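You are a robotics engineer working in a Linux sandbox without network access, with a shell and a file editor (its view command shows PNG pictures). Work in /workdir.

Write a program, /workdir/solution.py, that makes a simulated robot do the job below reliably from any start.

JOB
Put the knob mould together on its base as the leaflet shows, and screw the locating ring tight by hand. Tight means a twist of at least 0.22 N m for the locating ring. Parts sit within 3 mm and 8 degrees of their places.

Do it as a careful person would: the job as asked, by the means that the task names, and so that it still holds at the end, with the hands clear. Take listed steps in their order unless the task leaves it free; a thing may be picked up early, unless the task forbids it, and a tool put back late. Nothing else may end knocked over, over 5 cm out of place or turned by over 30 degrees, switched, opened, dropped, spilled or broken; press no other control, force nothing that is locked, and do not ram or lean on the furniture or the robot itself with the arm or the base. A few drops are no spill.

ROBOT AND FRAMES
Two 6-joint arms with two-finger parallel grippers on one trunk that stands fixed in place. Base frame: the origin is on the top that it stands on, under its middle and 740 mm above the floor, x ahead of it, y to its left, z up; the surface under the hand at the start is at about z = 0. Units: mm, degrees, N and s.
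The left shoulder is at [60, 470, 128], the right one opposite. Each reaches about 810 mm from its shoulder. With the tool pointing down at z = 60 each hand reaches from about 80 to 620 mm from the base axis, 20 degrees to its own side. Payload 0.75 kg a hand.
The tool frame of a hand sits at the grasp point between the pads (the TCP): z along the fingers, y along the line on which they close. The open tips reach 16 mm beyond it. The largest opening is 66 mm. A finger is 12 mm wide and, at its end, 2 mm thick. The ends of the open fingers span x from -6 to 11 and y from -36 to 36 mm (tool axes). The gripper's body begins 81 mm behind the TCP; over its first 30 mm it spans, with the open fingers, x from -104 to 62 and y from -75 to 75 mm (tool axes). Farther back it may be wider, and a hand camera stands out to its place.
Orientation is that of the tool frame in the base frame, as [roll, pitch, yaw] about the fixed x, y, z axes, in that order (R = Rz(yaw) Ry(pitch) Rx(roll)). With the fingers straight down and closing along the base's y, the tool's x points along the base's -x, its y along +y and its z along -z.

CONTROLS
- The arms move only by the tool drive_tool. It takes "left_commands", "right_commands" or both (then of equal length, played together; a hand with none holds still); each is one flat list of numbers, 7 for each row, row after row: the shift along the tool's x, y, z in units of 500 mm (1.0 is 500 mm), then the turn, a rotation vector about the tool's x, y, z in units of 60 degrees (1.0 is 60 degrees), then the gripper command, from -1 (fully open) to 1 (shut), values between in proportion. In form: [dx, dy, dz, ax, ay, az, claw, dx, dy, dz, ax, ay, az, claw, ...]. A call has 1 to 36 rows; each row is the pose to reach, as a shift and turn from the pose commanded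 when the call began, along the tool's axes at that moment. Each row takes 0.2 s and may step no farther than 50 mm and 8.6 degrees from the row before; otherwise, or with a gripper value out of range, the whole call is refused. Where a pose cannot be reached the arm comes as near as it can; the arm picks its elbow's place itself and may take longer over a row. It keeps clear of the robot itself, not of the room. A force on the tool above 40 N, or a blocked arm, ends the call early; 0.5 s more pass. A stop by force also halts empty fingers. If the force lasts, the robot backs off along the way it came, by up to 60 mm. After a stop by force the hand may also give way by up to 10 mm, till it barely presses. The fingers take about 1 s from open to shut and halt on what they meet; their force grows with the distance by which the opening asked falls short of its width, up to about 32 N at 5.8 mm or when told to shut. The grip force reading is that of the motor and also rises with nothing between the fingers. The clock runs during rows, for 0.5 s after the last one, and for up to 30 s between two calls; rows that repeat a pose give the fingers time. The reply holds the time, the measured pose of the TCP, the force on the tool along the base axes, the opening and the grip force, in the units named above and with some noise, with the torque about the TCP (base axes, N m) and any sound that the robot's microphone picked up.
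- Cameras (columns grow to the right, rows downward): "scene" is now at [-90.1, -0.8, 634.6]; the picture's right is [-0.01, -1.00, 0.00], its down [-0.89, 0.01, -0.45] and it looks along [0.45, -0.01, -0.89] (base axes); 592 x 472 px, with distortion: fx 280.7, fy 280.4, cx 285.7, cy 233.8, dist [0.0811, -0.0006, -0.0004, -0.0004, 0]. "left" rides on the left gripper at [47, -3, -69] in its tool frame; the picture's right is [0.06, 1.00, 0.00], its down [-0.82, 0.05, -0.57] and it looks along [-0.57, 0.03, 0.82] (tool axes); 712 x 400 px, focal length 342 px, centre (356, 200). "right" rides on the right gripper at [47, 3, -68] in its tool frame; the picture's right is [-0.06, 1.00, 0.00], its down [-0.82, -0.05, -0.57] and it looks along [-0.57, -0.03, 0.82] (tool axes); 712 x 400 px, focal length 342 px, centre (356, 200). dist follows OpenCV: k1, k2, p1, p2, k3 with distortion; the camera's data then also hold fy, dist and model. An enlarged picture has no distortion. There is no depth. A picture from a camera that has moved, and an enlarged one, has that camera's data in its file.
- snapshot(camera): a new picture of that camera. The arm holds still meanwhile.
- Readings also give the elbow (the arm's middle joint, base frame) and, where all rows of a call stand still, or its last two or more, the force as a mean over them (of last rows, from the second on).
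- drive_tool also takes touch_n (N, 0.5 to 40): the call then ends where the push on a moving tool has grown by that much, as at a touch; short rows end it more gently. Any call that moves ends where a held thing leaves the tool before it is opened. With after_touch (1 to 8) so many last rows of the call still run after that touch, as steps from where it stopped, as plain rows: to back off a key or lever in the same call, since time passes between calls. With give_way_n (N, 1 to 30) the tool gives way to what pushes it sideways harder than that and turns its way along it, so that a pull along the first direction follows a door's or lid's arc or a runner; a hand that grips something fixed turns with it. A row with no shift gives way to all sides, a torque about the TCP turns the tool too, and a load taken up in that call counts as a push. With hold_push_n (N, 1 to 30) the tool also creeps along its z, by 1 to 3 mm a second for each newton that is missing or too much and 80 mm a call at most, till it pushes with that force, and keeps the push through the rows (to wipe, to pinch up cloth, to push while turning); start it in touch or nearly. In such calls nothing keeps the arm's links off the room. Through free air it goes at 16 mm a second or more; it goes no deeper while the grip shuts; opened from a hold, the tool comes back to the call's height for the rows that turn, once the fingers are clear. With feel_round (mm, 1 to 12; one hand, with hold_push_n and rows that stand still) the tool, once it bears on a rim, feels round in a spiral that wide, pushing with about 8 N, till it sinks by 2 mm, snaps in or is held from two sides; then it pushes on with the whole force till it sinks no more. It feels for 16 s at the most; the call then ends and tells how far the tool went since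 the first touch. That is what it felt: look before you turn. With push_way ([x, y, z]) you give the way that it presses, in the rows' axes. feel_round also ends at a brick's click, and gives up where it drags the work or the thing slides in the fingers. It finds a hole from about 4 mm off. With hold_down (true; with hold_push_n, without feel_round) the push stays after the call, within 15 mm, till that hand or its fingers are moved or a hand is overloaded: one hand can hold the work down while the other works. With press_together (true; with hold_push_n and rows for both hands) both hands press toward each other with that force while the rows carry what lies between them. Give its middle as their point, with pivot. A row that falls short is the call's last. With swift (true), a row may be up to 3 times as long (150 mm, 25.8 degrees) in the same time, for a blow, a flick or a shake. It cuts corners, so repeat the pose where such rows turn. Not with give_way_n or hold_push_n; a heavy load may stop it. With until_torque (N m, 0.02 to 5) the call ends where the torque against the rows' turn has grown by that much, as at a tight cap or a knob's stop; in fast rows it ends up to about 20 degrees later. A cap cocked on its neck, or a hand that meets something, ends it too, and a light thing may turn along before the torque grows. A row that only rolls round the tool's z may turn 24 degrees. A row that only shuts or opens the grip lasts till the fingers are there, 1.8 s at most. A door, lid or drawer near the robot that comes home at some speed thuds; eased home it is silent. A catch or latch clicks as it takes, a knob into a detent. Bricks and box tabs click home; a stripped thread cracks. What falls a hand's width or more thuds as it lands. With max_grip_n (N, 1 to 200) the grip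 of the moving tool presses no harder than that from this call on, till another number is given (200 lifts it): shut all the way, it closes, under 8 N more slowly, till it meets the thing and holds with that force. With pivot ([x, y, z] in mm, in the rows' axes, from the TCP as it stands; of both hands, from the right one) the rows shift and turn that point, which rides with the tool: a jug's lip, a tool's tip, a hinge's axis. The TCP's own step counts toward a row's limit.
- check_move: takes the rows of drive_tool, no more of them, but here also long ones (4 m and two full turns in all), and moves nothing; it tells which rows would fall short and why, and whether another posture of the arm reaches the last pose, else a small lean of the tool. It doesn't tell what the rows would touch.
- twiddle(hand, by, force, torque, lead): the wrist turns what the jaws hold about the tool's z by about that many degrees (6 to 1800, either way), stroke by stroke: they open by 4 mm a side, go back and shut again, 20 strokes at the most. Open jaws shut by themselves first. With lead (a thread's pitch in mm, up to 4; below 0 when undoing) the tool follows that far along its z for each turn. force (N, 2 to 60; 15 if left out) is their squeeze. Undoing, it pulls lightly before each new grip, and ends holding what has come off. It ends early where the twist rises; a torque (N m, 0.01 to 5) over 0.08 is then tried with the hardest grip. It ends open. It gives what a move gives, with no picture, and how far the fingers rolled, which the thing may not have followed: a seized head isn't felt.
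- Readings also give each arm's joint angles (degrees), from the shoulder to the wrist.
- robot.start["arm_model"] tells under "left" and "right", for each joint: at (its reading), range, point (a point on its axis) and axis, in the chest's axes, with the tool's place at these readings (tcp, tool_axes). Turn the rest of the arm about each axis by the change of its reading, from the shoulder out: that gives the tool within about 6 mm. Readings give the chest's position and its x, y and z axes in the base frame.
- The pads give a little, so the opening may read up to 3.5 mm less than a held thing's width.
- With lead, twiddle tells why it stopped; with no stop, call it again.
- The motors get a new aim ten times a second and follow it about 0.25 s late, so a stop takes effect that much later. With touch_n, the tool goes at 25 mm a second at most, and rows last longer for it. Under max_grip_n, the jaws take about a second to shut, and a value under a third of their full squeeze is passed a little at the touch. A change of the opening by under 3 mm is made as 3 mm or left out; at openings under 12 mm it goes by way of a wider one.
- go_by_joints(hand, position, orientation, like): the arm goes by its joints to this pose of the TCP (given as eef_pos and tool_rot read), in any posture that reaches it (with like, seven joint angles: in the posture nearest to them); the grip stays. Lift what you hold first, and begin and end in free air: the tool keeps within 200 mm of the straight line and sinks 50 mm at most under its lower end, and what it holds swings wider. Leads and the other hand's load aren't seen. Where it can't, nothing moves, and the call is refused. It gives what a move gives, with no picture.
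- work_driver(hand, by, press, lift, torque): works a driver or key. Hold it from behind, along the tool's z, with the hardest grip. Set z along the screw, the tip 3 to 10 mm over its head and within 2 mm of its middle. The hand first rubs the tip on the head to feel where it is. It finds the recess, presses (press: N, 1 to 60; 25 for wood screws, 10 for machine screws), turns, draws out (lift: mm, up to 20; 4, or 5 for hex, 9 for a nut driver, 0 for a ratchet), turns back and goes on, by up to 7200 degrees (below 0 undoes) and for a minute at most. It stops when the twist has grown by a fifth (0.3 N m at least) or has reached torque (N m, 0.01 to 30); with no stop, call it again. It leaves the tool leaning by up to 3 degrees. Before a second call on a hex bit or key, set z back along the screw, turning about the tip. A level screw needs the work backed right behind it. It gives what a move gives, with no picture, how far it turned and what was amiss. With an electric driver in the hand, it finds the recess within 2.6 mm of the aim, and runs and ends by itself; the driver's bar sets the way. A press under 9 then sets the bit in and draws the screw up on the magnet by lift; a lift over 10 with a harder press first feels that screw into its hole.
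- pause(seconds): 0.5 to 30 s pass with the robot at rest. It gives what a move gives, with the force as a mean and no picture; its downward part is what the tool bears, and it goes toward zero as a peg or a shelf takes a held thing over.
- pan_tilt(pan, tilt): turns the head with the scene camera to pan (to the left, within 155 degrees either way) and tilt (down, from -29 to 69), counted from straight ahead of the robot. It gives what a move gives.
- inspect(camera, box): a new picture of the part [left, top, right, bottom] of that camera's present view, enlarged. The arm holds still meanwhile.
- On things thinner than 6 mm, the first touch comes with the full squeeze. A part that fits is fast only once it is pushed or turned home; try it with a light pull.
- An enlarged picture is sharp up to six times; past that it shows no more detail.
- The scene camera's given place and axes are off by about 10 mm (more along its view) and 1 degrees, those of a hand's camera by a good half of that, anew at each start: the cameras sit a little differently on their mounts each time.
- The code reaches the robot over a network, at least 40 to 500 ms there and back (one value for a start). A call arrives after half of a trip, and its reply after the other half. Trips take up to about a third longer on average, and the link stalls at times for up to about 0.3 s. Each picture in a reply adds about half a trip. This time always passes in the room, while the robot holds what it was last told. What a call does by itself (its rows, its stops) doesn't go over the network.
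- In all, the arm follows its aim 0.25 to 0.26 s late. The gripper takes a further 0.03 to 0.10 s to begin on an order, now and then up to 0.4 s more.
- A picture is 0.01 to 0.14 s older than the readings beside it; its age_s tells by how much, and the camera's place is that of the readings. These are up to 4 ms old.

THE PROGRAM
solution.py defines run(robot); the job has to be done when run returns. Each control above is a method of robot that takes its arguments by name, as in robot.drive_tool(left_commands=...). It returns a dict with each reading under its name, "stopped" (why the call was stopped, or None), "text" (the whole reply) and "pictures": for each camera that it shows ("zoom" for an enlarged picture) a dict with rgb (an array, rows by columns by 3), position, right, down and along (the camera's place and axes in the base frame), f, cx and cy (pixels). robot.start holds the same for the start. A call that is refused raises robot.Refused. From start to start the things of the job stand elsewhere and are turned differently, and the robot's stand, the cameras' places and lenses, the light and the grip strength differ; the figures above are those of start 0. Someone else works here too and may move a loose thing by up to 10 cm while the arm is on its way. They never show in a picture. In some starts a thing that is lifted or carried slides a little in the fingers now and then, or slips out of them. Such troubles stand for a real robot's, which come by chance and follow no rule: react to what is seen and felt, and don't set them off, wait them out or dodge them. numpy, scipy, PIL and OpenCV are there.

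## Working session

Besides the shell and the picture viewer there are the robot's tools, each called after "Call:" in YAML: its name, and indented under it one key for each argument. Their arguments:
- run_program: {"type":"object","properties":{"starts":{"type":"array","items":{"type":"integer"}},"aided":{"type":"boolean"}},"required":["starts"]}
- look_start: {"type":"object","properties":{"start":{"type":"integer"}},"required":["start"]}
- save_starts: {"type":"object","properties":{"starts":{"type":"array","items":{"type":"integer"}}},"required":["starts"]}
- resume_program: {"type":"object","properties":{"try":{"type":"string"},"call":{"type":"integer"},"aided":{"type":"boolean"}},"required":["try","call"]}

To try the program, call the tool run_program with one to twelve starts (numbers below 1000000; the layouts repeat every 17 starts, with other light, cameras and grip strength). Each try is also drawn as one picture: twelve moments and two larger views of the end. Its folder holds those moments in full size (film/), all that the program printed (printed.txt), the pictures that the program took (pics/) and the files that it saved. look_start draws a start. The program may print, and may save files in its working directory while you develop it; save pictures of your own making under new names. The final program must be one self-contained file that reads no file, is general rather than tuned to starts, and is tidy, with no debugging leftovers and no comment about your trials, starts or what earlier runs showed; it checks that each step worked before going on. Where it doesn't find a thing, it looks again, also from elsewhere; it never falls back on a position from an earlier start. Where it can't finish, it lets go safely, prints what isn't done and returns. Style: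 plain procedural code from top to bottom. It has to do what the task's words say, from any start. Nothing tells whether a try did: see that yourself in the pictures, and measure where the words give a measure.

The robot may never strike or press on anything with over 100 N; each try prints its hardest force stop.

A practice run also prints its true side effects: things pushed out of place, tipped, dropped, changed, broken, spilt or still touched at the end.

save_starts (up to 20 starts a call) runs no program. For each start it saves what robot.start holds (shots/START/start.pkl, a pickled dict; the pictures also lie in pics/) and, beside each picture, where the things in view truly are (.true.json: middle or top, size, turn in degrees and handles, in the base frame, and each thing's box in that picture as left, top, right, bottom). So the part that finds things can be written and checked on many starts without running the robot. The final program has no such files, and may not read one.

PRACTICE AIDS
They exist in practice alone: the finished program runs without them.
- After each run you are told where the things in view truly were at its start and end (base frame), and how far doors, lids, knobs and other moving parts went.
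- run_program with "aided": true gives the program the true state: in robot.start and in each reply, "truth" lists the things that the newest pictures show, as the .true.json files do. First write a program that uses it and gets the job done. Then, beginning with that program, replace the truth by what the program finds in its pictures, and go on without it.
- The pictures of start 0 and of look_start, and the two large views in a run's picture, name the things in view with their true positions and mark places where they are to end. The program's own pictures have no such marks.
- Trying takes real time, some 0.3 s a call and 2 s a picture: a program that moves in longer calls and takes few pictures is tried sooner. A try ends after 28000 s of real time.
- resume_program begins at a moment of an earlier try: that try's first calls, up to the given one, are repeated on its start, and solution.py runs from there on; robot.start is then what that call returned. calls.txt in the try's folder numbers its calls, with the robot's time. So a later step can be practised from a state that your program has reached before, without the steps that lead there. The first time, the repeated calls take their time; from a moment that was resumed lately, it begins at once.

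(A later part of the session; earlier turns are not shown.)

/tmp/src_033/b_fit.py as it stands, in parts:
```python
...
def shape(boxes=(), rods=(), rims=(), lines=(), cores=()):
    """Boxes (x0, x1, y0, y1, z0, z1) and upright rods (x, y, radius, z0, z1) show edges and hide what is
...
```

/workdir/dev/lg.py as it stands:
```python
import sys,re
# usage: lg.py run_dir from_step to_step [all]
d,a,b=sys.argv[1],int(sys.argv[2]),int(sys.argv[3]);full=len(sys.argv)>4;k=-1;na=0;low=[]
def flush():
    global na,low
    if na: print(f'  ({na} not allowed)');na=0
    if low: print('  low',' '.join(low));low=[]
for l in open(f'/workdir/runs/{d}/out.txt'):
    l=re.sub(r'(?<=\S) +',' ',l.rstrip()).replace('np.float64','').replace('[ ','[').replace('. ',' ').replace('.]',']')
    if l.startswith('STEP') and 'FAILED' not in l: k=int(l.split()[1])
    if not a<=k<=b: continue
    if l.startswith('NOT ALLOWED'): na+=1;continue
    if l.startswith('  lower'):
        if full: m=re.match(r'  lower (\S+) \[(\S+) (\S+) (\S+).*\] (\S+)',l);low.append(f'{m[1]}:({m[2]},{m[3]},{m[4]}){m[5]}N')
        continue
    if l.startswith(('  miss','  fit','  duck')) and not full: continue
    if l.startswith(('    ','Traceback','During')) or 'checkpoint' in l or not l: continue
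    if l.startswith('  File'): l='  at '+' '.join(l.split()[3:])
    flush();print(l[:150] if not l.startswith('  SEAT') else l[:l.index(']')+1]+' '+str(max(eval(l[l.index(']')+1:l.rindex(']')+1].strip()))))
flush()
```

```bash
cd /workdir && python dev/lg.py 034_start51 11 12 | head -32; python dev/lg.py 034_start55 11 11 | head -24;  python dev/lg.py 034_start58 11 11 | head -10; python dev/lg.py 034_start61 12 12 | head -14
```

```text
STEP 11 sprue bush 2800 fit 127 cpu 619
PLAN sprue bush right 0.5 [135 -229 -0] [236 8 67] [73 -98 139 0 29 -3] [69 -60 77 3 52 -7]
  grip [0.98, 0.98] [-0.1 -0.3 0.4 0.6 -0 -0 ]
DROPPED at [223 -11 163]
Trying again: the sprue bush is not between the fingers.
  MOULD [1.2 1.5 1.1 0.6 -0.8 0.3] [(0.7), (0.7), (0.31), (0.22), (0.7)]
  SEAT sprue bush [-0.52 1.51 -6.1 -2.08 -0.85 -0 ] 0.58
  SEAT sprue bush [-1.18 1.09 -6.17 -1.28 -1.56 -0 ] 0.61
STEP 12 locating ring 2873 fit 132 cpu 626
PLAN locating ring right 0.6 [379 -84 0] [236 8 86] [49 -54 87 5 37 -15] [69 -59 78 3 52 -7]
  grip [0.92, 0.92, 0.92] [-0 -0.2 0.2 -0 -0.1 0 ]
   >> heard: thud
DROPPED at [375 -82 181]
Trying again: the locating ring is not between the fingers.
  MOULD [1.2 1.8 1.2 0.6 -0.8 0.3] [(0.7), (0.7), (0.28), (0.23), (0.7)]
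   dumped 15 [375.57 -80.51 10 ]
  FALLEN locating ring 0.24 [0.21] [398 -108 21] 86 -2
   dumped 16 [375.65 -80.56 0 ]
   dumped 17 [426 -108 10]
  FALLEN locating ring 0.58 [0.39] [425 -106 20] 91 7
   dumped 18 [236.98 -77.9 24 ]
   dumped 19 [0 0 0]
   dumped 20 [426 -105 10]
  FALLEN locating ring 0.59 [0.39] [423 -107 22] 91 11
   dumped 23 [206.9 0 24 ]
  FALLEN locating ring 0.27 [0.36] [199 -4 33] 96 180
   dumped 24 [158.92 518.94 10 ]
  FALLEN locating ring 0.63 [0.54] [150 479 21] 88 180
Trying again: no locating ring is to be seen.
  MOULD [1.2 1.5 1.2 0.6 -0.8 0.3] [(0.7), (0.69), (0.27), (0.15), (0.45)]
   dumped 25 [0 0 0]
   dumped 26 [426 -108 10]
STEP 11 sprue bush 2575 fit 133 cpu 701
PLAN sprue bush right 0.6 [413 -179 -1] [287 9 67] [44 -62 95 -15 40 39] [63 -56 71 5 55 -14]
  grip [0.96, 0.98] [1 1.1 -0.3 1.3 0.1 0 ]
   >> heard: thud
DROPPED at [316 -24 164]
Trying again: the sprue bush is not between the fingers.
  MOULD [0.9 1.1 0.7 0.6 -0.5 0.7] [(0.85), (0.85), (0.23), (0.85), (0.25)]
   dumped 18 [317.18 -22.02 24 ]
  FALLEN sprue bush 0.25 [0.24] [345 -42 11] 91 65
   dumped 19 [317.05 -22.15 0 ]
   dumped 20 [0 0 0]
   dumped 21 [333.24 -89.58 10 ]
  FALLEN sprue bush 0.22 [0.58] [341 -57 11] 88 145
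Trying again: no way to bring the sprue bush to its seat.
  MOULD [0.9 1.4 0.7 0.5 -0.5 0.8] [(0.85), (0.85), (0.23), (0.22), (0.85)]
Trying again: no way to bring the sprue bush to its seat.
  MOULD [0.8 1.3 0.8 0.6 -0.5 0.7] [(0.84), (0.85), (0.26), (0.85), (0.22)]
Trying again: no way to bring the sprue bush to its seat.
  MOULD [1 1.1 1 0.6 -0.6 0.7] [(0.86), (0.85), (0.25), (0.85), (0.23)]
Trying again: no way to bring the sprue bush to its seat.
  MOULD [0.8 1.1 0.8 0.6 -0.5 0.7] [(0.86), (0.85), (0.23), (0.86), (0.25)]
Trying again: no way to bring the sprue bush to its seat.
  MOULD [0.8 1 0.9 0.6 -0.6 0.7] [(0.85), (0.85), (0.26), (0.24), (0.85)]
Trying again: no way to bring the sprue bush to its seat.
STEP 11 sprue bush 2138 fit 129 cpu 374
PLAN sprue bush right 0.6 [243 -315 2] [238 9 67] [44 -94 133 -7 43 34] [69 -53 65 1 68 -6]
  grip [0.98, 0.99] [0.3 -0.3 -0.1 -0.5 -0.5 0 ]
   >> heard: thud
DROPPED at [276 -154 174]
Trying again: the sprue bush is not between the fingers.
  MOULD [0.1 0.9 1.5 0.4 -0.1 0.1] [(0.78), (0.78), (0.2), (0.17)]
   dumped 19 [275.21 -155.02 10 ]
   dumped 20 [275.27 -155.09 0 ]
   dumped 21 [273.09 -258.49 10 ]
STEP 12 locating ring 2889 fit 150 cpu 815
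PLAN locating ring left 5.0 [406 16 -1] [293 57 86] [-53 -26 33 0 82 37] [-61 -53 66 -0 77 0]
  grip [0.95, 0.95, 0.95] [-0.1 0 -0.3 0 0.1 0 ]
   >> heard: thud
DROPPED at [360 23 169]
Trying again: the locating ring is not between the fingers.
  MOULD [1 1.2 0.2 0.7 -0.9 0.5] [(0.84), (0.85), (0.26), (0.84), (0.26)]
   dumped 22 [360.45 24.54 10 ]
  FALLEN locating ring 0.66 [0.88] [403 20 9] 180 109
Trying again: no way to bring the locating ring to its seat.
  MOULD [0.6 1.1 -0.1 0.8 -0.9 0.4] [(0.84), (0.84), (0.39), (0.28), (0.84)]
Trying again: no way to bring the locating ring to its seat.
  MOULD [0.5 0.8 0.3 0.7 -0.9 0.4] [(0.85), (0.85), (0.39), (0.85), (0.28)]
Trying again: no way to bring the locating ring to its seat.
```

```bash
cd /workdir && python dev/lg.py 034_start57 12 12 | grep -v "MOULD\|dumped\|feel" | head -34; echo; python dev/lg.py 034_start55 8 8 | grep -v "MOULD\|dumped\|feel"| head -20; echo;  python dev/lg.py 034_start57 2 2 | grep -v "MOULD\|dumped\|feel"| head -34
```

```text
STEP 12 locating ring 2854 fit 190 cpu 524
PLAN locating ring left 0.8 [452 123 0] [292 263 86] [-47 -47 75 20 49 -58] [-41 -95 122 -2 43 4]
  grip [0.91, 0.9, 0.91] [-0.6 0 -0.1 -0.1 0 0 ]
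   >> heard: thud
DROPPED at [434 141 150]
Trying again: the locating ring is not between the fingers.
  FALLEN locating ring 0.7 [0.87] [458 180 10] 180 -92
PLAN locating ring left 10.0 [458 180 19] [385 388 24] [-48 -37 62 30 78 62] [10 -71 129 -80 46 137]
   >> stopped in row 15 (left hand): the held thing left the tool; the commanded pose is now the measured one
Trying again: the locating ring is not between the fingers.
  FALLEN locating ring 0.72 [0.9] [441 181 9] 180 -25
PLAN locating ring left 8.0 [441 181 19] [412 351 24] [-46 -30 48 21 95 41] [-35 -44 81 32 92 -145]
   >> stopped in row 11 (left hand): the held thing left the tool; the commanded pose is now the measured one
Trying again: the locating ring is not between the fingers.
  FALLEN locating ring 0.71 [0.88] [440 180 9] 180 -50
PLAN locating ring left 8.0 [440 180 19] [412 351 24] [-46 -29 47 21 95 41] [-35 -44 81 32 92 -145]
  grip [0.98, 0.98, 0.98] [0.1 0.1 -0.1 -0 0.6 -0 ]
  grip [0.88, 0.88, 0.86, 0.86] [0.1 -0 0.2 -0.2 -1.1 -0 ]
  FALLEN locating ring 0.49 [0.86] [416 358 20] 90 99
PLAN locating ring left 3.3 [417 348 20] [187 277 9] [-2 -66 110 -40 48 107] [-82 -73 125 33 63 36]
  grip [0.94, 0.93, 0.93, 0.73, 0.46] [0.5 -0 0 -0.3 -0 -0 ]
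  grip [0.93, 0.93, 0.93, 0.93] [0 -0 0 0 -0.3 -0 ]
  FALLEN locating ring 0.8 [0.92] [190 279 8] 0 -26
PLAN locating ring left 1.0 [190 279 -1] [292 263 86] [-60 -91 137 8 35 -36] [-41 -89 115 -1 54 3]
  grip [0.95, 0.95, 0.95] [0.1 -0.1 0.8 -0.1 -0.1 -0 ]
  SEAT locating ring [0.03 0.11 4.95 -0.06 0.24 -0 ] 0.88

STEP 8 core insert 1930 fit 96 cpu 557
PLAN core insert right 0.7 [191 5 -0] [287 36 56] [75 -56 89 0 37 -0] [67 -50 67 -3 53 8]
  grip [0.97, 0.96] [-0.1 0.4 -0.1 0.5 -0.1 0 ]
   >> heard: thud
DROPPED at [249 27 138]
Trying again: the core insert is not between the fingers.
  FALLEN core insert 0.59 [0.77] [220 17 13] 114 13
PLAN core insert left 5.7 [213 15 16] [195 108 15] [-74 -47 73 10 64 -92] [-67 -64 102 -10 47 60]
  grip [0.81, 0.78, 0.79, 0.79] [0.7 0.1 0.7 0.6 -1.3 -0 ]
  grip [0.84, 0.78, 0.78, 0.77] [-0.4 -0.3 -0.9 -1.7 1.8 0 ]
  FALLEN core insert 0.43 [0.84] [190 101 12] 114 -121
PLAN core insert left 3.9 [193 107 15] [151 134 6] [-83 -40 72 24 94 -148] [-76 -44 77 2 93 3]
   >> stopped in row 11 (left hand): the held thing left the tool; the commanded pose is now the measured one
Trying again: the core insert is not between the fingers.
  FALLEN core insert 0.48 [0.83] [191 116 13] 91 -120
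PLAN core insert left 2.3 [195 123 13] [227 165 6] [-81 -45 78 22 87 31] [-62 -75 121 1 25 -3]
  grip [0.91, 0.91, 0.92] [0.2 -0 0.2 0.5 0.9 0 ]
  grip [0.93, 0.93, 0.76, 0.39] [0.1 0 -0 0.1 0 0 ]
  FALLEN core insert 0.75 [0.93] [224 165 7] 0 -136
PLAN core insert left 0.7 [224 165 0] [287 36 56] [-62 -78 123 2 26 -4] [-63 -61 86 1 46 -4]

STEP 2 ejector pin 508 fit 40 cpu 58
PLAN ejector pin left 0.5 [361 50 5] [292 236 16] [-54 -48 70 -1 58 6] [-41 -79 114 -10 49 55]
  grip [1.0, 1.0, 1.0, 1.0, 0.51] [0.1 0.3 1 -0.5 -0.7 0 ]
DROPPED at [293 236 127]
Trying again: the ejector pin is not between the fingers.
  SEAT ejector pin [-0.16 -0.27 5.68 0.41 0.09 -0 ] 0.31
  SEAT ejector pin [-0.48 -0.04 -2.37 2.13 -2.45 0 ] 0.34
  SEAT ejector pin [1.26 0.42 -0.82 -0.82 1.36 0 ] 0.28
  FALLEN ejector pin 0.64 [0.64] [300 265 31] 90 91
PLAN ejector pin left 3.6 [300 289 31] [292 236 16] [-56 -52 87 21 92 -154] [-59 -47 79 22 101 25]
  grip [0.82, 0.88] [0.8 0.4 -1.8 0.3 0.4 0.1]
Trying again: the other hand finds no place to watch the ejector pin from.
  grip [0.79, 0.91, 0.92, 0.31] [-10.1 -0.4 0.2 -0.6 10.3 0 ]
  grip [0.82, 0.89] [-2.8 0.4 0 0.3 2.7 0 ]
  FALLEN ejector pin 0.6 [0.62] [290 257 47] 56 116
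PLAN ejector pin left 1.5 [303 230 27] [292 236 16] [-39 -85 121 -8 42 30] [-58 -52 84 21 96 26]
Trying again: the ejector pin is not where it was.
  SEAT ejector pin [-0.08 -0.38 11.1 1.36 1.59 0 ] 0.43
  SEAT ejector pin [-0.52 0.61 1.07 3.77 -3.62 0 ] 0.29
  SEAT ejector pin [1.05 0.27 -0.64 -0.74 1.9 -0 ] 0.28
  FALLEN ejector pin 0.59 [0.72] [300 266 30] 91 90
PLAN ejector pin left 4.7 [300 290 30] [292 236 16] [-56 -52 88 22 91 -153] [-59 -48 80 22 101 25]
Trying again: the ejector pin is not where it was.
  FALLEN ejector pin 0.62 [0.66] [300 265 30] 89 91
PLAN ejector pin left 4.7 [300 289 31] [292 236 16] [-56 -51 87 21 92 -154] [-55 -44 74 15 106 18]
Trying again: the ejector pin is not where it was.
  FALLEN ejector pin 0.61 [0.8] [300 266 30] 88 92
PLAN ejector pin left 5.5 [300 290 31] [292 236 16] [-56 -51 87 21 92 -154] [-55 -44 74 15 107 18]
Trying again: the ejector pin is not where it was.
  FALLEN ejector pin 0.63 [0.63] [300 266 30] 90 91
PLAN ejector pin left 4.3 [300 290 30] [292 236 16] [-56 -52 88 22 91 -153] [-59 -48 80 22 101 25]
  grip [0.88, 0.9] [-0 0.2 0.1 0.6 0.5 -0.1]
Trying again: the other hand finds no place to watch the ejector pin from.
  grip [0.83, 0.82, 0.76, 0.63] [-0.1 -0.2 0.3 -0.4 -0.1 0 ]
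```

```bash
cd /workdir && python dev/lg.py 034_start54 2 2 | grep -v "MOULD\|feel" | head -24; cd runs; grep -n "fit[0-9]* locating ring" 034_start51/out.txt | head -3;  grep -n "fit[0-9]* ejector pin" 034_start54/out.txt | sed -n 1,12p | cut -c1-60; grep -n "fit[0-9]* ejector pin" 034_start57/out.txt | sed -n 1,16p | cut -c1-60
```

```text
STEP 2 ejector pin 482 fit 31 cpu 58
PLAN ejector pin right 0.6 [354 -157 3] [290 32 16] [47 -63 94 -1 49 3] [64 -41 55 5 67 -27]
  grip [0.84, 0.62, 0.64, 0.64, 0.29] [0.2 -0.1 0.1 -0.9 0.3 0 ]
DROPPED at [332 -39 124]
Trying again: the ejector pin is not between the fingers.
   dumped 1 [332.24 -38.27 24 ]
   dumped 2 [332.51 -38.24 0 ]
   dumped 3 [288.95 -87.36 10 ]
  FALLEN ejector pin 0.7 [0.55] [286 -88 2] 90 114
   dumped 4 [413.22 47.08 30.74]
   dumped 5 [0 0 0]
   dumped 6 [288.1 -90.98 10 ]
  FALLEN ejector pin 0.7 [0.54] [286 -89 2] 90 114
   dumped 7 [-52.19 -163.02 10 ]
  FALLEN ejector pin 0.43 [0.13] [-66 -117 3] 93 100
   dumped 8 [532.99 -413.71 10 ]
   dumped 9 [-52.19 166.02 10 ]
  FALLEN ejector pin 0.52 [0.42] [-68 157 4] 90 89
   dumped 10 [-60 221.8 10 ]
  FALLEN ejector pin 0.51 [0.42] [-68 186 3] 90 89
Trying again: no ejector pin is to be seen.
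   dumped 11 [0 0 0]
   dumped 12 [-58.99 -330.29 10 ]
  FALLEN ejector pin 0.46 [0.43] [-70 -280 3] 89 89
334:  fit135 locating ring sup [0.21] n [14 75] x [ 0.1  0.1  0.2 -0.  -1.  -0.3]
338:  fit136 locating ring sup [0.39] n [108 102] x [ 0.4 -0.7 -0.5 -0.   0.2  1. ]
343:  fit137 locating ring sup [0.39] n [102 114] x [-0.3 -1.7  0.5 -0.   0.3  1.6]
202:  fit035 ejector pin sup [0.55] n [54 50] x [-0.2  0.7 -
206:  fit039 ejector pin sup [0.18] n [18] x [-1.4 -0.6 -0.8
207:  fit040 ejector pin sup [0.18] n [19] x [-0.6 -0.3 -0. 
208:  fit041 ejector pin sup [0.11] n [11] x [-0.1 -0.8 -0.4
209:  fit042 ejector pin sup [0.41] n [43] x [-2.7 -1.2 -0.2
210:  fit043 ejector pin sup [0.14] n [14] x [-1.7 -1.3 -1.2
211:  fit044 ejector pin sup [0.15] n [19] x [-3.   3.3  0.5
212:  fit045 ejector pin sup [0.04] n [4] x [0.4 0.  0.  0. 
213:  fit046 ejector pin sup [0.33] n [34] x [-2.7  0.   0. 
214:  fit047 ejector pin sup [0.11] n [11] x [-2.4  0.2 -1.1
215:  fit048 ejector pin sup [0.11] n [11] x [-0.  -1.9 -0.2
216:  fit049 ejector pin sup [0.03] n [3] x [-1.1  0.2 -0.  
1:  fit013 ejector pin sup [0.36] n [37] x [ 1.5  0.9  0.2  
2:  fit015 ejector pin sup [0.34] n [35] x [ 2.1  0.3  0.7  
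26:  fit035 ejector pin sup [0.69] n [36] x [-1.  -0.3 -1.7 
28:  fit036 ejector pin sup [0.69 0.85 0.88] n [32 59] x [ 0
48:  fit043 ejector pin sup [0.31] n [26] x [-0.2 -0.4  0.3 
50:  fit044 ejector pin sup [0.34] n [25] x [-0.7 -0.1 -1.2 
52:  fit045 ejector pin sup [0.28] n [21] x [ 1.8  0.6 -0.4 
55:  fit047 ejector pin sup [0.64] n [39 21] x [-0.1  0.3  0
69:  fit054 ejector pin sup [0.62] n [36 67] x [-0.4 -0.1 -0
72:  fit055 ejector pin sup [0.42] n [40] x [ 0.7  0.1 -0.1 
73:  fit056 ejector pin sup [0.43] n [27] x [ 0.4  0.  -0.9 
77:  fit057 ejector pin sup [0.43] n [43] x [-0.1 -0.5  0.6 
79:  fit058 ejector pin sup [0.29] n [22] x [-0.7  0.9 -2.  
81:  fit059 ejector pin sup [0.28] n [21] x [ 1.5  0.4 -0.3 
90:  fit066 ejector pin sup [0.66] n [50 51] x [ 0.9  0.9 -0
103:  fit076 ejector pin sup [0.63] n [49 57] x [ 0.4  0.3 -
```

```bash
cd /workdir && cat > dev/mont.py <<'E'
import cv2,numpy as np,sys
# usage: mont.py run:fit run:fit ... -> /tmp/m.jpg, two columns of 640 (double pictures take a whole row)
tiles=[]
for a in sys.argv[1:]:
    d,k=a.split(':');i=cv2.imread(f'/workdir/runs/{d}/fit{int(k):03d}.jpg')
    for j in range(0,i.shape[1],712): tiles.append(cv2.resize(i[:,j:j+712],(534,300)))
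while len(tiles)%3: tiles.append(tiles[0]*0)
cv2.imwrite('/tmp/m.jpg',np.vstack([np.hstack(tiles[k:k+3]) for k in range(0,len(tiles),3)]))
E
python dev/mont.py 034_start51:136 034_start57:55 034_start54:35 034_start57:56 034_start57:54 034_start57:57
```

```text
(no output)
```

View /tmp/m.jpg

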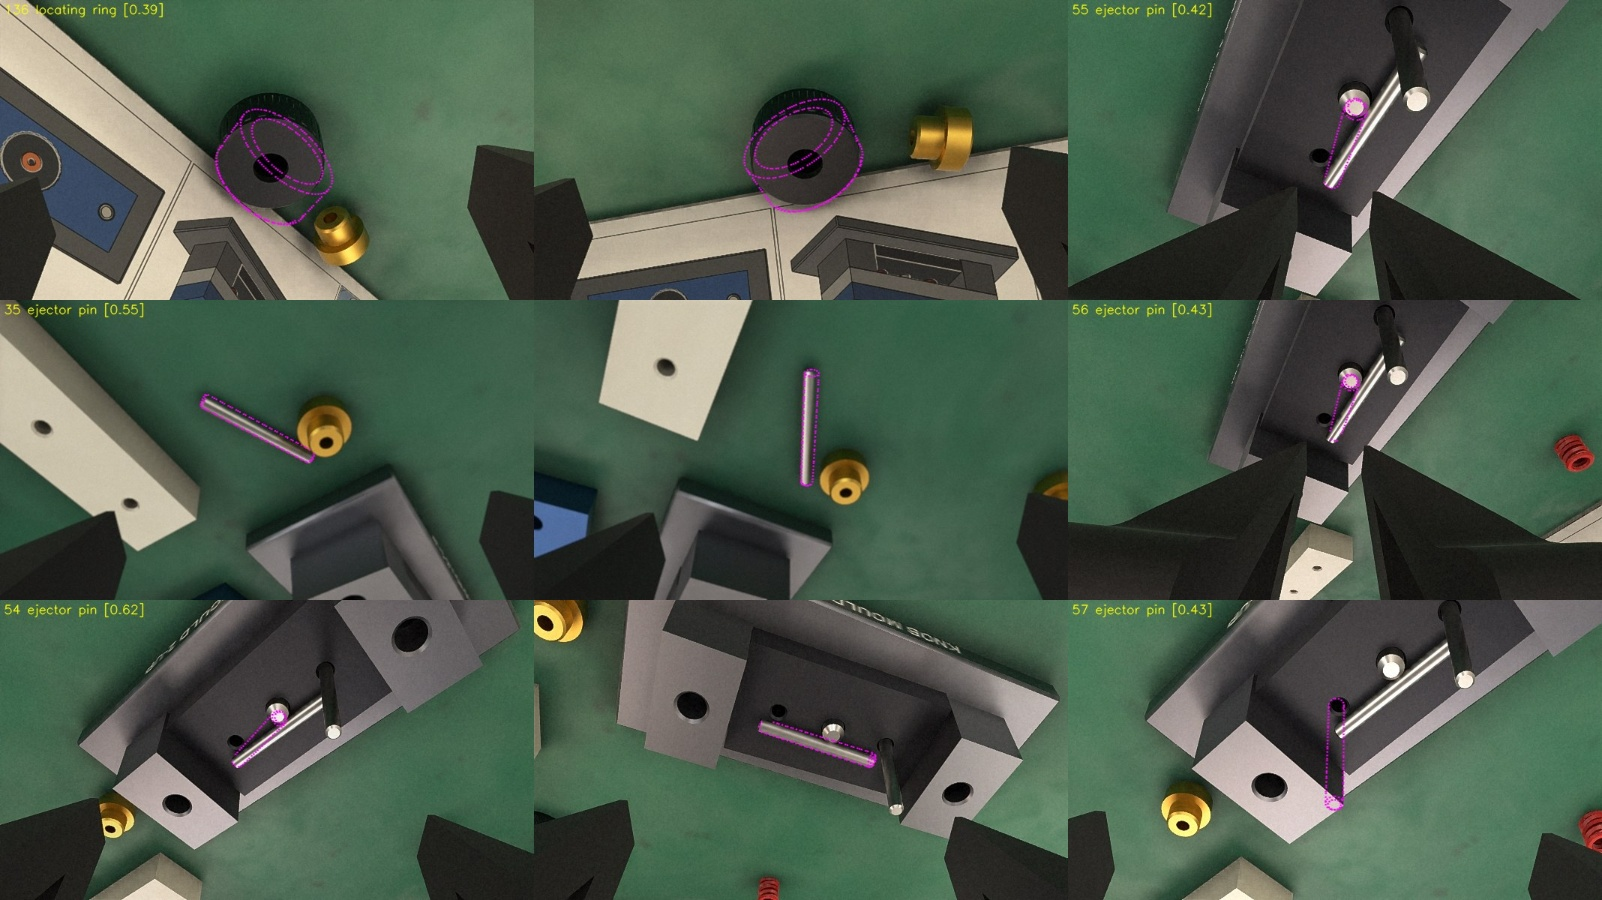

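```bash
cd /workdir && for s in 51 54 55 57 58 59 60 61; do grep -E "FALLEN" runs/034_start$s/out.txt | sed 's/  FALLEN //; s/ejector //; s/guide //; s/locating //; s/sprue //; s/core //; s/\. / /g; s/  */ /g; s/\[ /[/g; s/\.\]/]/' | awk '{k=$1" "int($4/12); } !seen[$1 substr($0,index($0,"] ["),9)]++' | tr '\n' ';' | cut -c1-900; echo " <- $s"; done
```

```text
pin 0.71 [0.77] [302 -62 2] 90 97;pin 0.72 [0.72] [206 -158 3] 91 140;spring 0.54 [0.62] [314 -34 6] 94 157;spring 0.73 [0.6] [233 -142 6] 94 158;spring 0.94 [0.86] [166 -178 5] 1 -168;pillar 0 [0.11] [301 -162 44] 1 130;pillar 0.43 [0.92] [305 -230 65] 1 145;insert 0.35 [0.85] [438 -54 13] 90 -114;ring 0.24 [0.21] [398 -108 21] 86 -2;ring 0.58 [0.39] [425 -106 20] 91 7;ring 0.59 [0.39] [423 -107 22] 91 11;ring 0.27 [0.36] [199 -4 33] 96 180;ring 0.63 [0.54] [150 479 21] 88 180;ring 0.57 [0.35] [424 -107 21] 93 9;ring 0.44 [0.41] [-18 -413 21] 95 135;ring 0.49 [0.48] [7 388 21] 86 45;ring 0.58 [0.53] [128 -413 21] 89 -135;ring 0.64 [0.53] [132 412 21] 90 135;ring 0.48 [0.46] [2 393 21] 86 45;ring 0.46 [0.44] [-92 -420 21] 87 -90;ring 0.26 [0.35] [199 -5 35] 98 180;ring 0.26 [0.41] [200 -10 34] 100 -180;ring 0.49 [0.52] [8 387 21] 86 45;ring 0.57 [0.38] [426 -110 20] 91 18;ring 0.27 [0.41
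 <- 51
pin 0.7 [0.55] [286 -88 2] 90 114;pin 0.43 [0.13] [-66 -117 3] 93 100;pin 0.52 [0.42] [-68 157 4] 90 89;pin 0.51 [0.42] [-68 186 3] 90 89;pin 0.46 [0.43] [-70 -280 3] 89 89;pin 0.63 [0.71] [-67 379 0] 90 89;pin 0.72 [0.51] [-66 394 3] 89 89;pin 0.52 [0.41] [-67 220 3] 90 89;pin 0.44 [0.13] [-65 -158 3] 87 99;pin 0.42 [0.42] [-69 -273 3] 89 89;pin 0.41 [0.42] [-69 -176 4] 89 89;pin 0.51 [0.41] [-68 195 2] 92 90;pin 0.43 [0.43] [-64 -303 3] 89 89;pin 0.64 [0.5] [-67 394 2] 90 89;pin 0.45 [0.41] [-60 -158 2] 89 89;pin 0.52 [0.41] [-62 146 2] 90 89;pin 0.45 [0.42] [-64 -284 3] 89 89;pin 0.64 [0.69] [-67 380 1] 90 89;pin 0.45 [0.42] [-64 -140 3] 90 90;pin 0.41 [0.42] [-60 -292 3] 89 89;pin 0.7 [0.52] [287 -88 2] 90 114;pin 0.5 [0.42] [-68 147 4] 90 89;pin 0.45 [0.12] [-66 -307 3] 91 100;pin 0.5 [0.43] [-66 241 4] 90 89;pin 0.71 [0.6] [285 -90 4] 93 114;spring 0.71 [0.55] [582 -215 5] 94 145;s
 <- 54
pin 0.67 [0.68] [365 -96 2] 91 135;pin 0.78 [0.69] [169 -155 3] 90 100;spring 0.88 [0.82] [374 -104 4] 0 -97;spring 0.89 [0.81] [204 -312 5] 0 -104;pillar 0.72 [0.87] [459 -28 6] 91 101;insert 0.59 [0.77] [220 17 13] 114 13;insert 0.43 [0.84] [190 101 12] 114 -121;insert 0.48 [0.83] [191 116 13] 91 -120;insert 0.75 [0.93] [224 165 7] 0 -136;bush 0.25 [0.24] [345 -42 11] 91 65;bush 0.22 [0.58] [341 -57 11] 88 145;ring 0.66 [0.83] [293 -132 8] 180 85;ring 0.46 [0.81] [276 -157 20] 90 -180;ring 0.82 [0.84] [172 -40 9] 0 -79;
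 <- 55
pin 0.64 [0.64] [300 265 31] 90 91;pin 0.6 [0.62] [290 257 47] 56 116;spring 0.76 [0.69] [452 350 8] 94 53;spring 0.86 [0.84] [373 396 5] 0 -130;pillar 0 [0.11] [355 -12 45] 2 78;pillar 0.37 [0.95] [360 -65 64] 0 62;insert 0.62 [0.95] [320 -134 7] 0 40;bush 0.21 [0.35] [411 129 13] 83 -6;bush 0.32 [0.8] [422 128 13] 89 97;ring 0.7 [0.87] [458 180 10] 180 -92;ring 0.72 [0.9] [441 181 9] 180 -25;ring 0.71 [0.88] [440 180 9] 180 -50;ring 0.49 [0.86] [416 358 20] 90 99;ring 0.8 [0.92] [190 279 8] 0 -26;
 <- 57
pin 0.8 [0.64] [378 -132 1] 92 11;pin 0.77 [0.65] [206 -159 3] 90 140;spring 0.23 [0.27] [288 -24 21] 1 -9;spring 0.89 [0.82] [307 -27 5] 0 -116;spring 0.89 [0.86] [28 145 6] 0 136;pillar 0.7 [0.83] [396 -85 6] 90 140;insert 0.55 [0.76] [180 -149 12] 114 47;insert 0.45 [0.87] [111 -137 13] 114 -25;bush 0.3 [0.85] [269 -258 12] 90 -87;ring 0.74 [0.88] [401 -234 9] 0 -36;
 <- 58
pin 0.73 [0.85] [388 -95 2] 88 137;pin 0.79 [0.73] [169 -134 2] 90 97;spring 0.89 [0.8] [199 -67 6] 1 -54;pillar 0 [0.12] [344 -211 46] 1 155;pillar 0.47 [0.47] [549 -485 7] 90 90;pillar 0.48 [0.85] [346 -262 64] 0 -127;plate 0.61 [0.88] [363 223 12] 1 174;
 <- 59
pin 0.67 [0.59] [492 -6 1] 90 97;spring 0.85 [0.85] [428 -320 6] 0 -179;pillar 0.59 [0.61] [490 46 8] 92 84;insert 0.73 [0.95] [163 -30 8] 0 -128;bush 0.33 [0.38] [266 -223 10] 79 -43;bush 0.53 [0.77] [263 -235 12] 90 48;bush 0.5 [0.76] [187 -179 12] 90 120;ring 0.81 [0.88] [405 -292 9] 0 140;
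 <- 60
pin 0.38 [0.76] [299 30 30] 90 166;pin 0.4 [0.56] [300 30 30] 87 164;pin 0.39 [0.68] [299 29 31] 88 166;spring 0.74 [0.6] [249 -256 6] 94 154;spring 0.75 [0.66] [192 -103 6] 95 118;spring 0.92 [0.79] [153 -93 6] 0 -109;pillar 0 [0.14] [348 -111 48] 1 126;pillar 0.56 [0.63] [450 -175 5] 90 90;insert 0.46 [0.8] [157 -4 12] 90 -4;insert 0.74 [0.89] [186 -94 8] 0 -93;insert 0.65 [0.89] [511 -281 7] 0 -137;bush 0.44 [0.73] [265 -72 11] 89 135;bush 0.57 [0.74] [191 -81 11] 90 120;ring 0.66 [0.88] [403 20 9] 180 109;
 <- 61
```

```bash
cd /workdir && cat src/a_geom.py | sed -n 1,200p | grep -n "def \|^[A-Z]" ; sed -n '/^def clearance/,/^def /p; /^def hull/,/^def /p; /^def tool_axes/,/^def /p; /^def upright/,/^def /p' src/a_geom.py; cat src/b_fit.py | sed -n '/^def refine/,$p'; cat dev/t36.py; cat dev/ed.py
```

```text
12:DEG = math.pi / 180
13:UP = np.array([0.0, 0.0, 1.0])
22:def pose(rotation=np.eye(3), place=(0, 0, 0)):
29:def shift(x=0.0, y=0.0, z=0.0):
33:def turn(axis, angle):
43:def invert(matrix):
47:def carry(matrix, points):
51:def from_vector(vector):
55:def to_vector(matrix):
59:def norm(vector):
63:def heading(vector):
67:def spun(matrix, angle):
72:def slant_of(matrix):
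76:def upright(matrix):
80:def tool_axes(azimuth, pitch):
85:def hull(points, margin=0.0):
91:def box(x0, x1, y0, y1, z0, z1):
95:def post(x, y, radius, z0, z1):
100:def placed(matrix, solids):
104:def clearance(these, those):
114:def hidden(solids, eye, points):
def upright(matrix):
    return slant_of(matrix) < 45 * DEG


def tool_axes(azimuth, pitch):
def tool_axes(azimuth, pitch):
    """Fingers down, camera looking toward azimuth, fingers leaning that way by pitch."""
    return turn(2, azimuth) @ turn(1, math.pi - pitch)


def hull(points, margin=0.0):
def hull(points, margin=0.0):
    """A convex solid: 24 planes [nx, ny, nz, d] with n . p + d < 0 inside, and 24 corners [x, y, z, 1]."""
    planes = np.unique(ConvexHull(points).equations.round(4), axis=0) - (0, 0, 0, margin)
    return np.array([np.resize(planes, (24, 4)), np.resize(np.c_[points, np.ones(len(points))], (24, 4))])


def box(x0, x1, y0, y1, z0, z1):
def clearance(these, those):
    """The gap between two sets of solids, at the least; below zero they overlap."""
    these, those = np.reshape(these, (-1, 2, 24, 4)), np.reshape(those, (-1, 2, 24, 4))
    gaps = []
    for one, other in ((these, those), (those, these)):
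        heights = other[:, 1].transpose(1, 0, 2).reshape(-1, 4) @ one[:, 0].transpose(1, 0, 2).reshape(-1, 4).T
        gaps.append(heights.reshape(24, len(other), 24, len(one)).min(0).max(1))
    return float(np.maximum(gaps[0], gaps[1].T).min(initial=999))


def hidden(solids, eye, points):
def refine(views, models, layout, x, reaches=(4, 2.5, 1.5)):
    """Pull the models onto the nearest edges. layout(x) gives the poses of the cameras and of the models;
    x is expected to be about 0 +- 1. Returns x, its covariance and, per view and model, the edge points
    that were borne out and those that were looked for."""
    x, images = np.array(x, float), [toned(view) for view in views]
    weight, borne, sought = np.eye(len(x)), *np.zeros((2, len(views), len(models)))
    for reach in reaches:
        seen = sightings(views, models, layout, x)
        for s in seen:
            s['gaps'], s['met'] = nearest_edges(images[s['view']], s['pixels'], s['normals'], reach + s['noise'])
            s['rows'] = (s['slopes'] * s['normals']).sum(2).T
        step = np.zeros(len(x))
        for _ in range(6):
            weight, pull = np.eye(len(x)), -x
            for s in seen:
                miss = (s['gaps'] - s['rows'] @ step) / max(s['noise'] * 1.5, reach * 0.4)
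                trust = s['met'] / (1 + miss ** 2) ** 2 / s['noise'] ** 2 / max(1.0, len(miss) / 60)
                weight, pull = weight + (s['rows'].T * trust) @ s['rows'], pull + (s['rows'].T * trust) @ s['gaps']
                borne[s['view'], s['model']] = (s['met'] & (abs(miss) < 1.3)).sum()
                sought[s['view'], s['model']] = len(miss)
            step = np.linalg.solve(weight, pull)
        x += step
    return {'x': x, 'covariance': np.linalg.inv(weight), 'borne': borne, 'sought': sought,
            'support': borne.sum(0) / np.maximum(sought.sum(0), 12)}
from cases import *
import lib;lib.show=lambda *a:0
lib.allowed=lambda *a:True
want=sys.argv[1:]
def lean(t): return round(math.degrees(math.acos(-t[2,2]))*(-1 if t[2,0]>0 else 1))
for c in cases():
    kind=c['thing']['kind']
    if not c['mine'] or want and c['name'] not in want and kind.split()[-1] not in want: continue
    m=c['mine'][0];w=c['world']
    if m['tilt']<5 and m['centre'][2]<20 or kind in RODS and m['tilt']<5: continue
    sys.stdout=open('/dev/null','w');t=fallen_part(w,c['zoom'][:2],kind,c['point']);sys.stdout=sys.__stdout__
    if not t: continue
    k=[r[0] for r in STEPS].index(kind);step=new_step(w,*STEPS[k]);seat=step['seat']
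    if m['centre'][2]<13 or k>7:
        for r in STEPS[:k]:
            o=new_thing(r[0],new_step(w,*r)['seat']);o['state']='fitted'
            if m['centre'][2]<13: w['things'].append(o)
    w['things'].append(t)
    for a in w['arms'].values(): a['q']=a['home'];a['width']=60
    out=f"{c['name']} {kind[-6:]} {m['tilt']} z{m['centre'][2]:.0f}:";t0=time.time()
    for n in range(4):
        direct=best_plan(w,seat_plans(w,t,t['pose'],seat));bar=direct['cost'] if direct else math.inf
        relay=bar>4 and best_plan(w,[p for p in relay_plans(w,t,seat) if p['cost']<bar])
        p=relay or direct
        if not p: out+=' NO WAY';break
        out+=f" {'relay' if relay else 'seat'} {p['arm']['name'][0]} {p['cost']:.1f} ({lean(p['start']@p['grip'])},{lean(p['end']@p['grip'])})"+(f"->{round(slant_of(p['end'])/DEG)}" if relay else '')
        if not relay: break
        forget(w,[t]);s=slant_of(p['end'])/DEG;ctr=carry(p['end'],(0,0,t['model']['edges'][:,2].max()/2))*(1,1,0)
        t=new_thing(kind,resting(kind,ctr,heading(p['end'][:,2]),0 if s<45 else (114 if s>110 else 90)*DEG));w['things'].append(t)
    print(out,round(time.time()-t0),'s',flush=True)
import re
def sub(f,a,b,n=1):
    p='/workdir/src/'+f;s=open(p).read()
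    assert s.count(a)>=1,(f,a[:60]);assert n!=1 or s.count(a)==1,(f,'many',a[:60])
    open(p,'w').write(s.replace(a,b))
def func(f,name,new):
    p='/workdir/src/'+f;s=open(p).read()
    m=re.search(r'^def '+name+r'\(.*?(?=^\n\n\S|\Z)',s,re.S|re.M);assert m,name
    open(p,'w').write(s[:m.start()]+new.strip('\n')+'\n'+s[m.end():])
```

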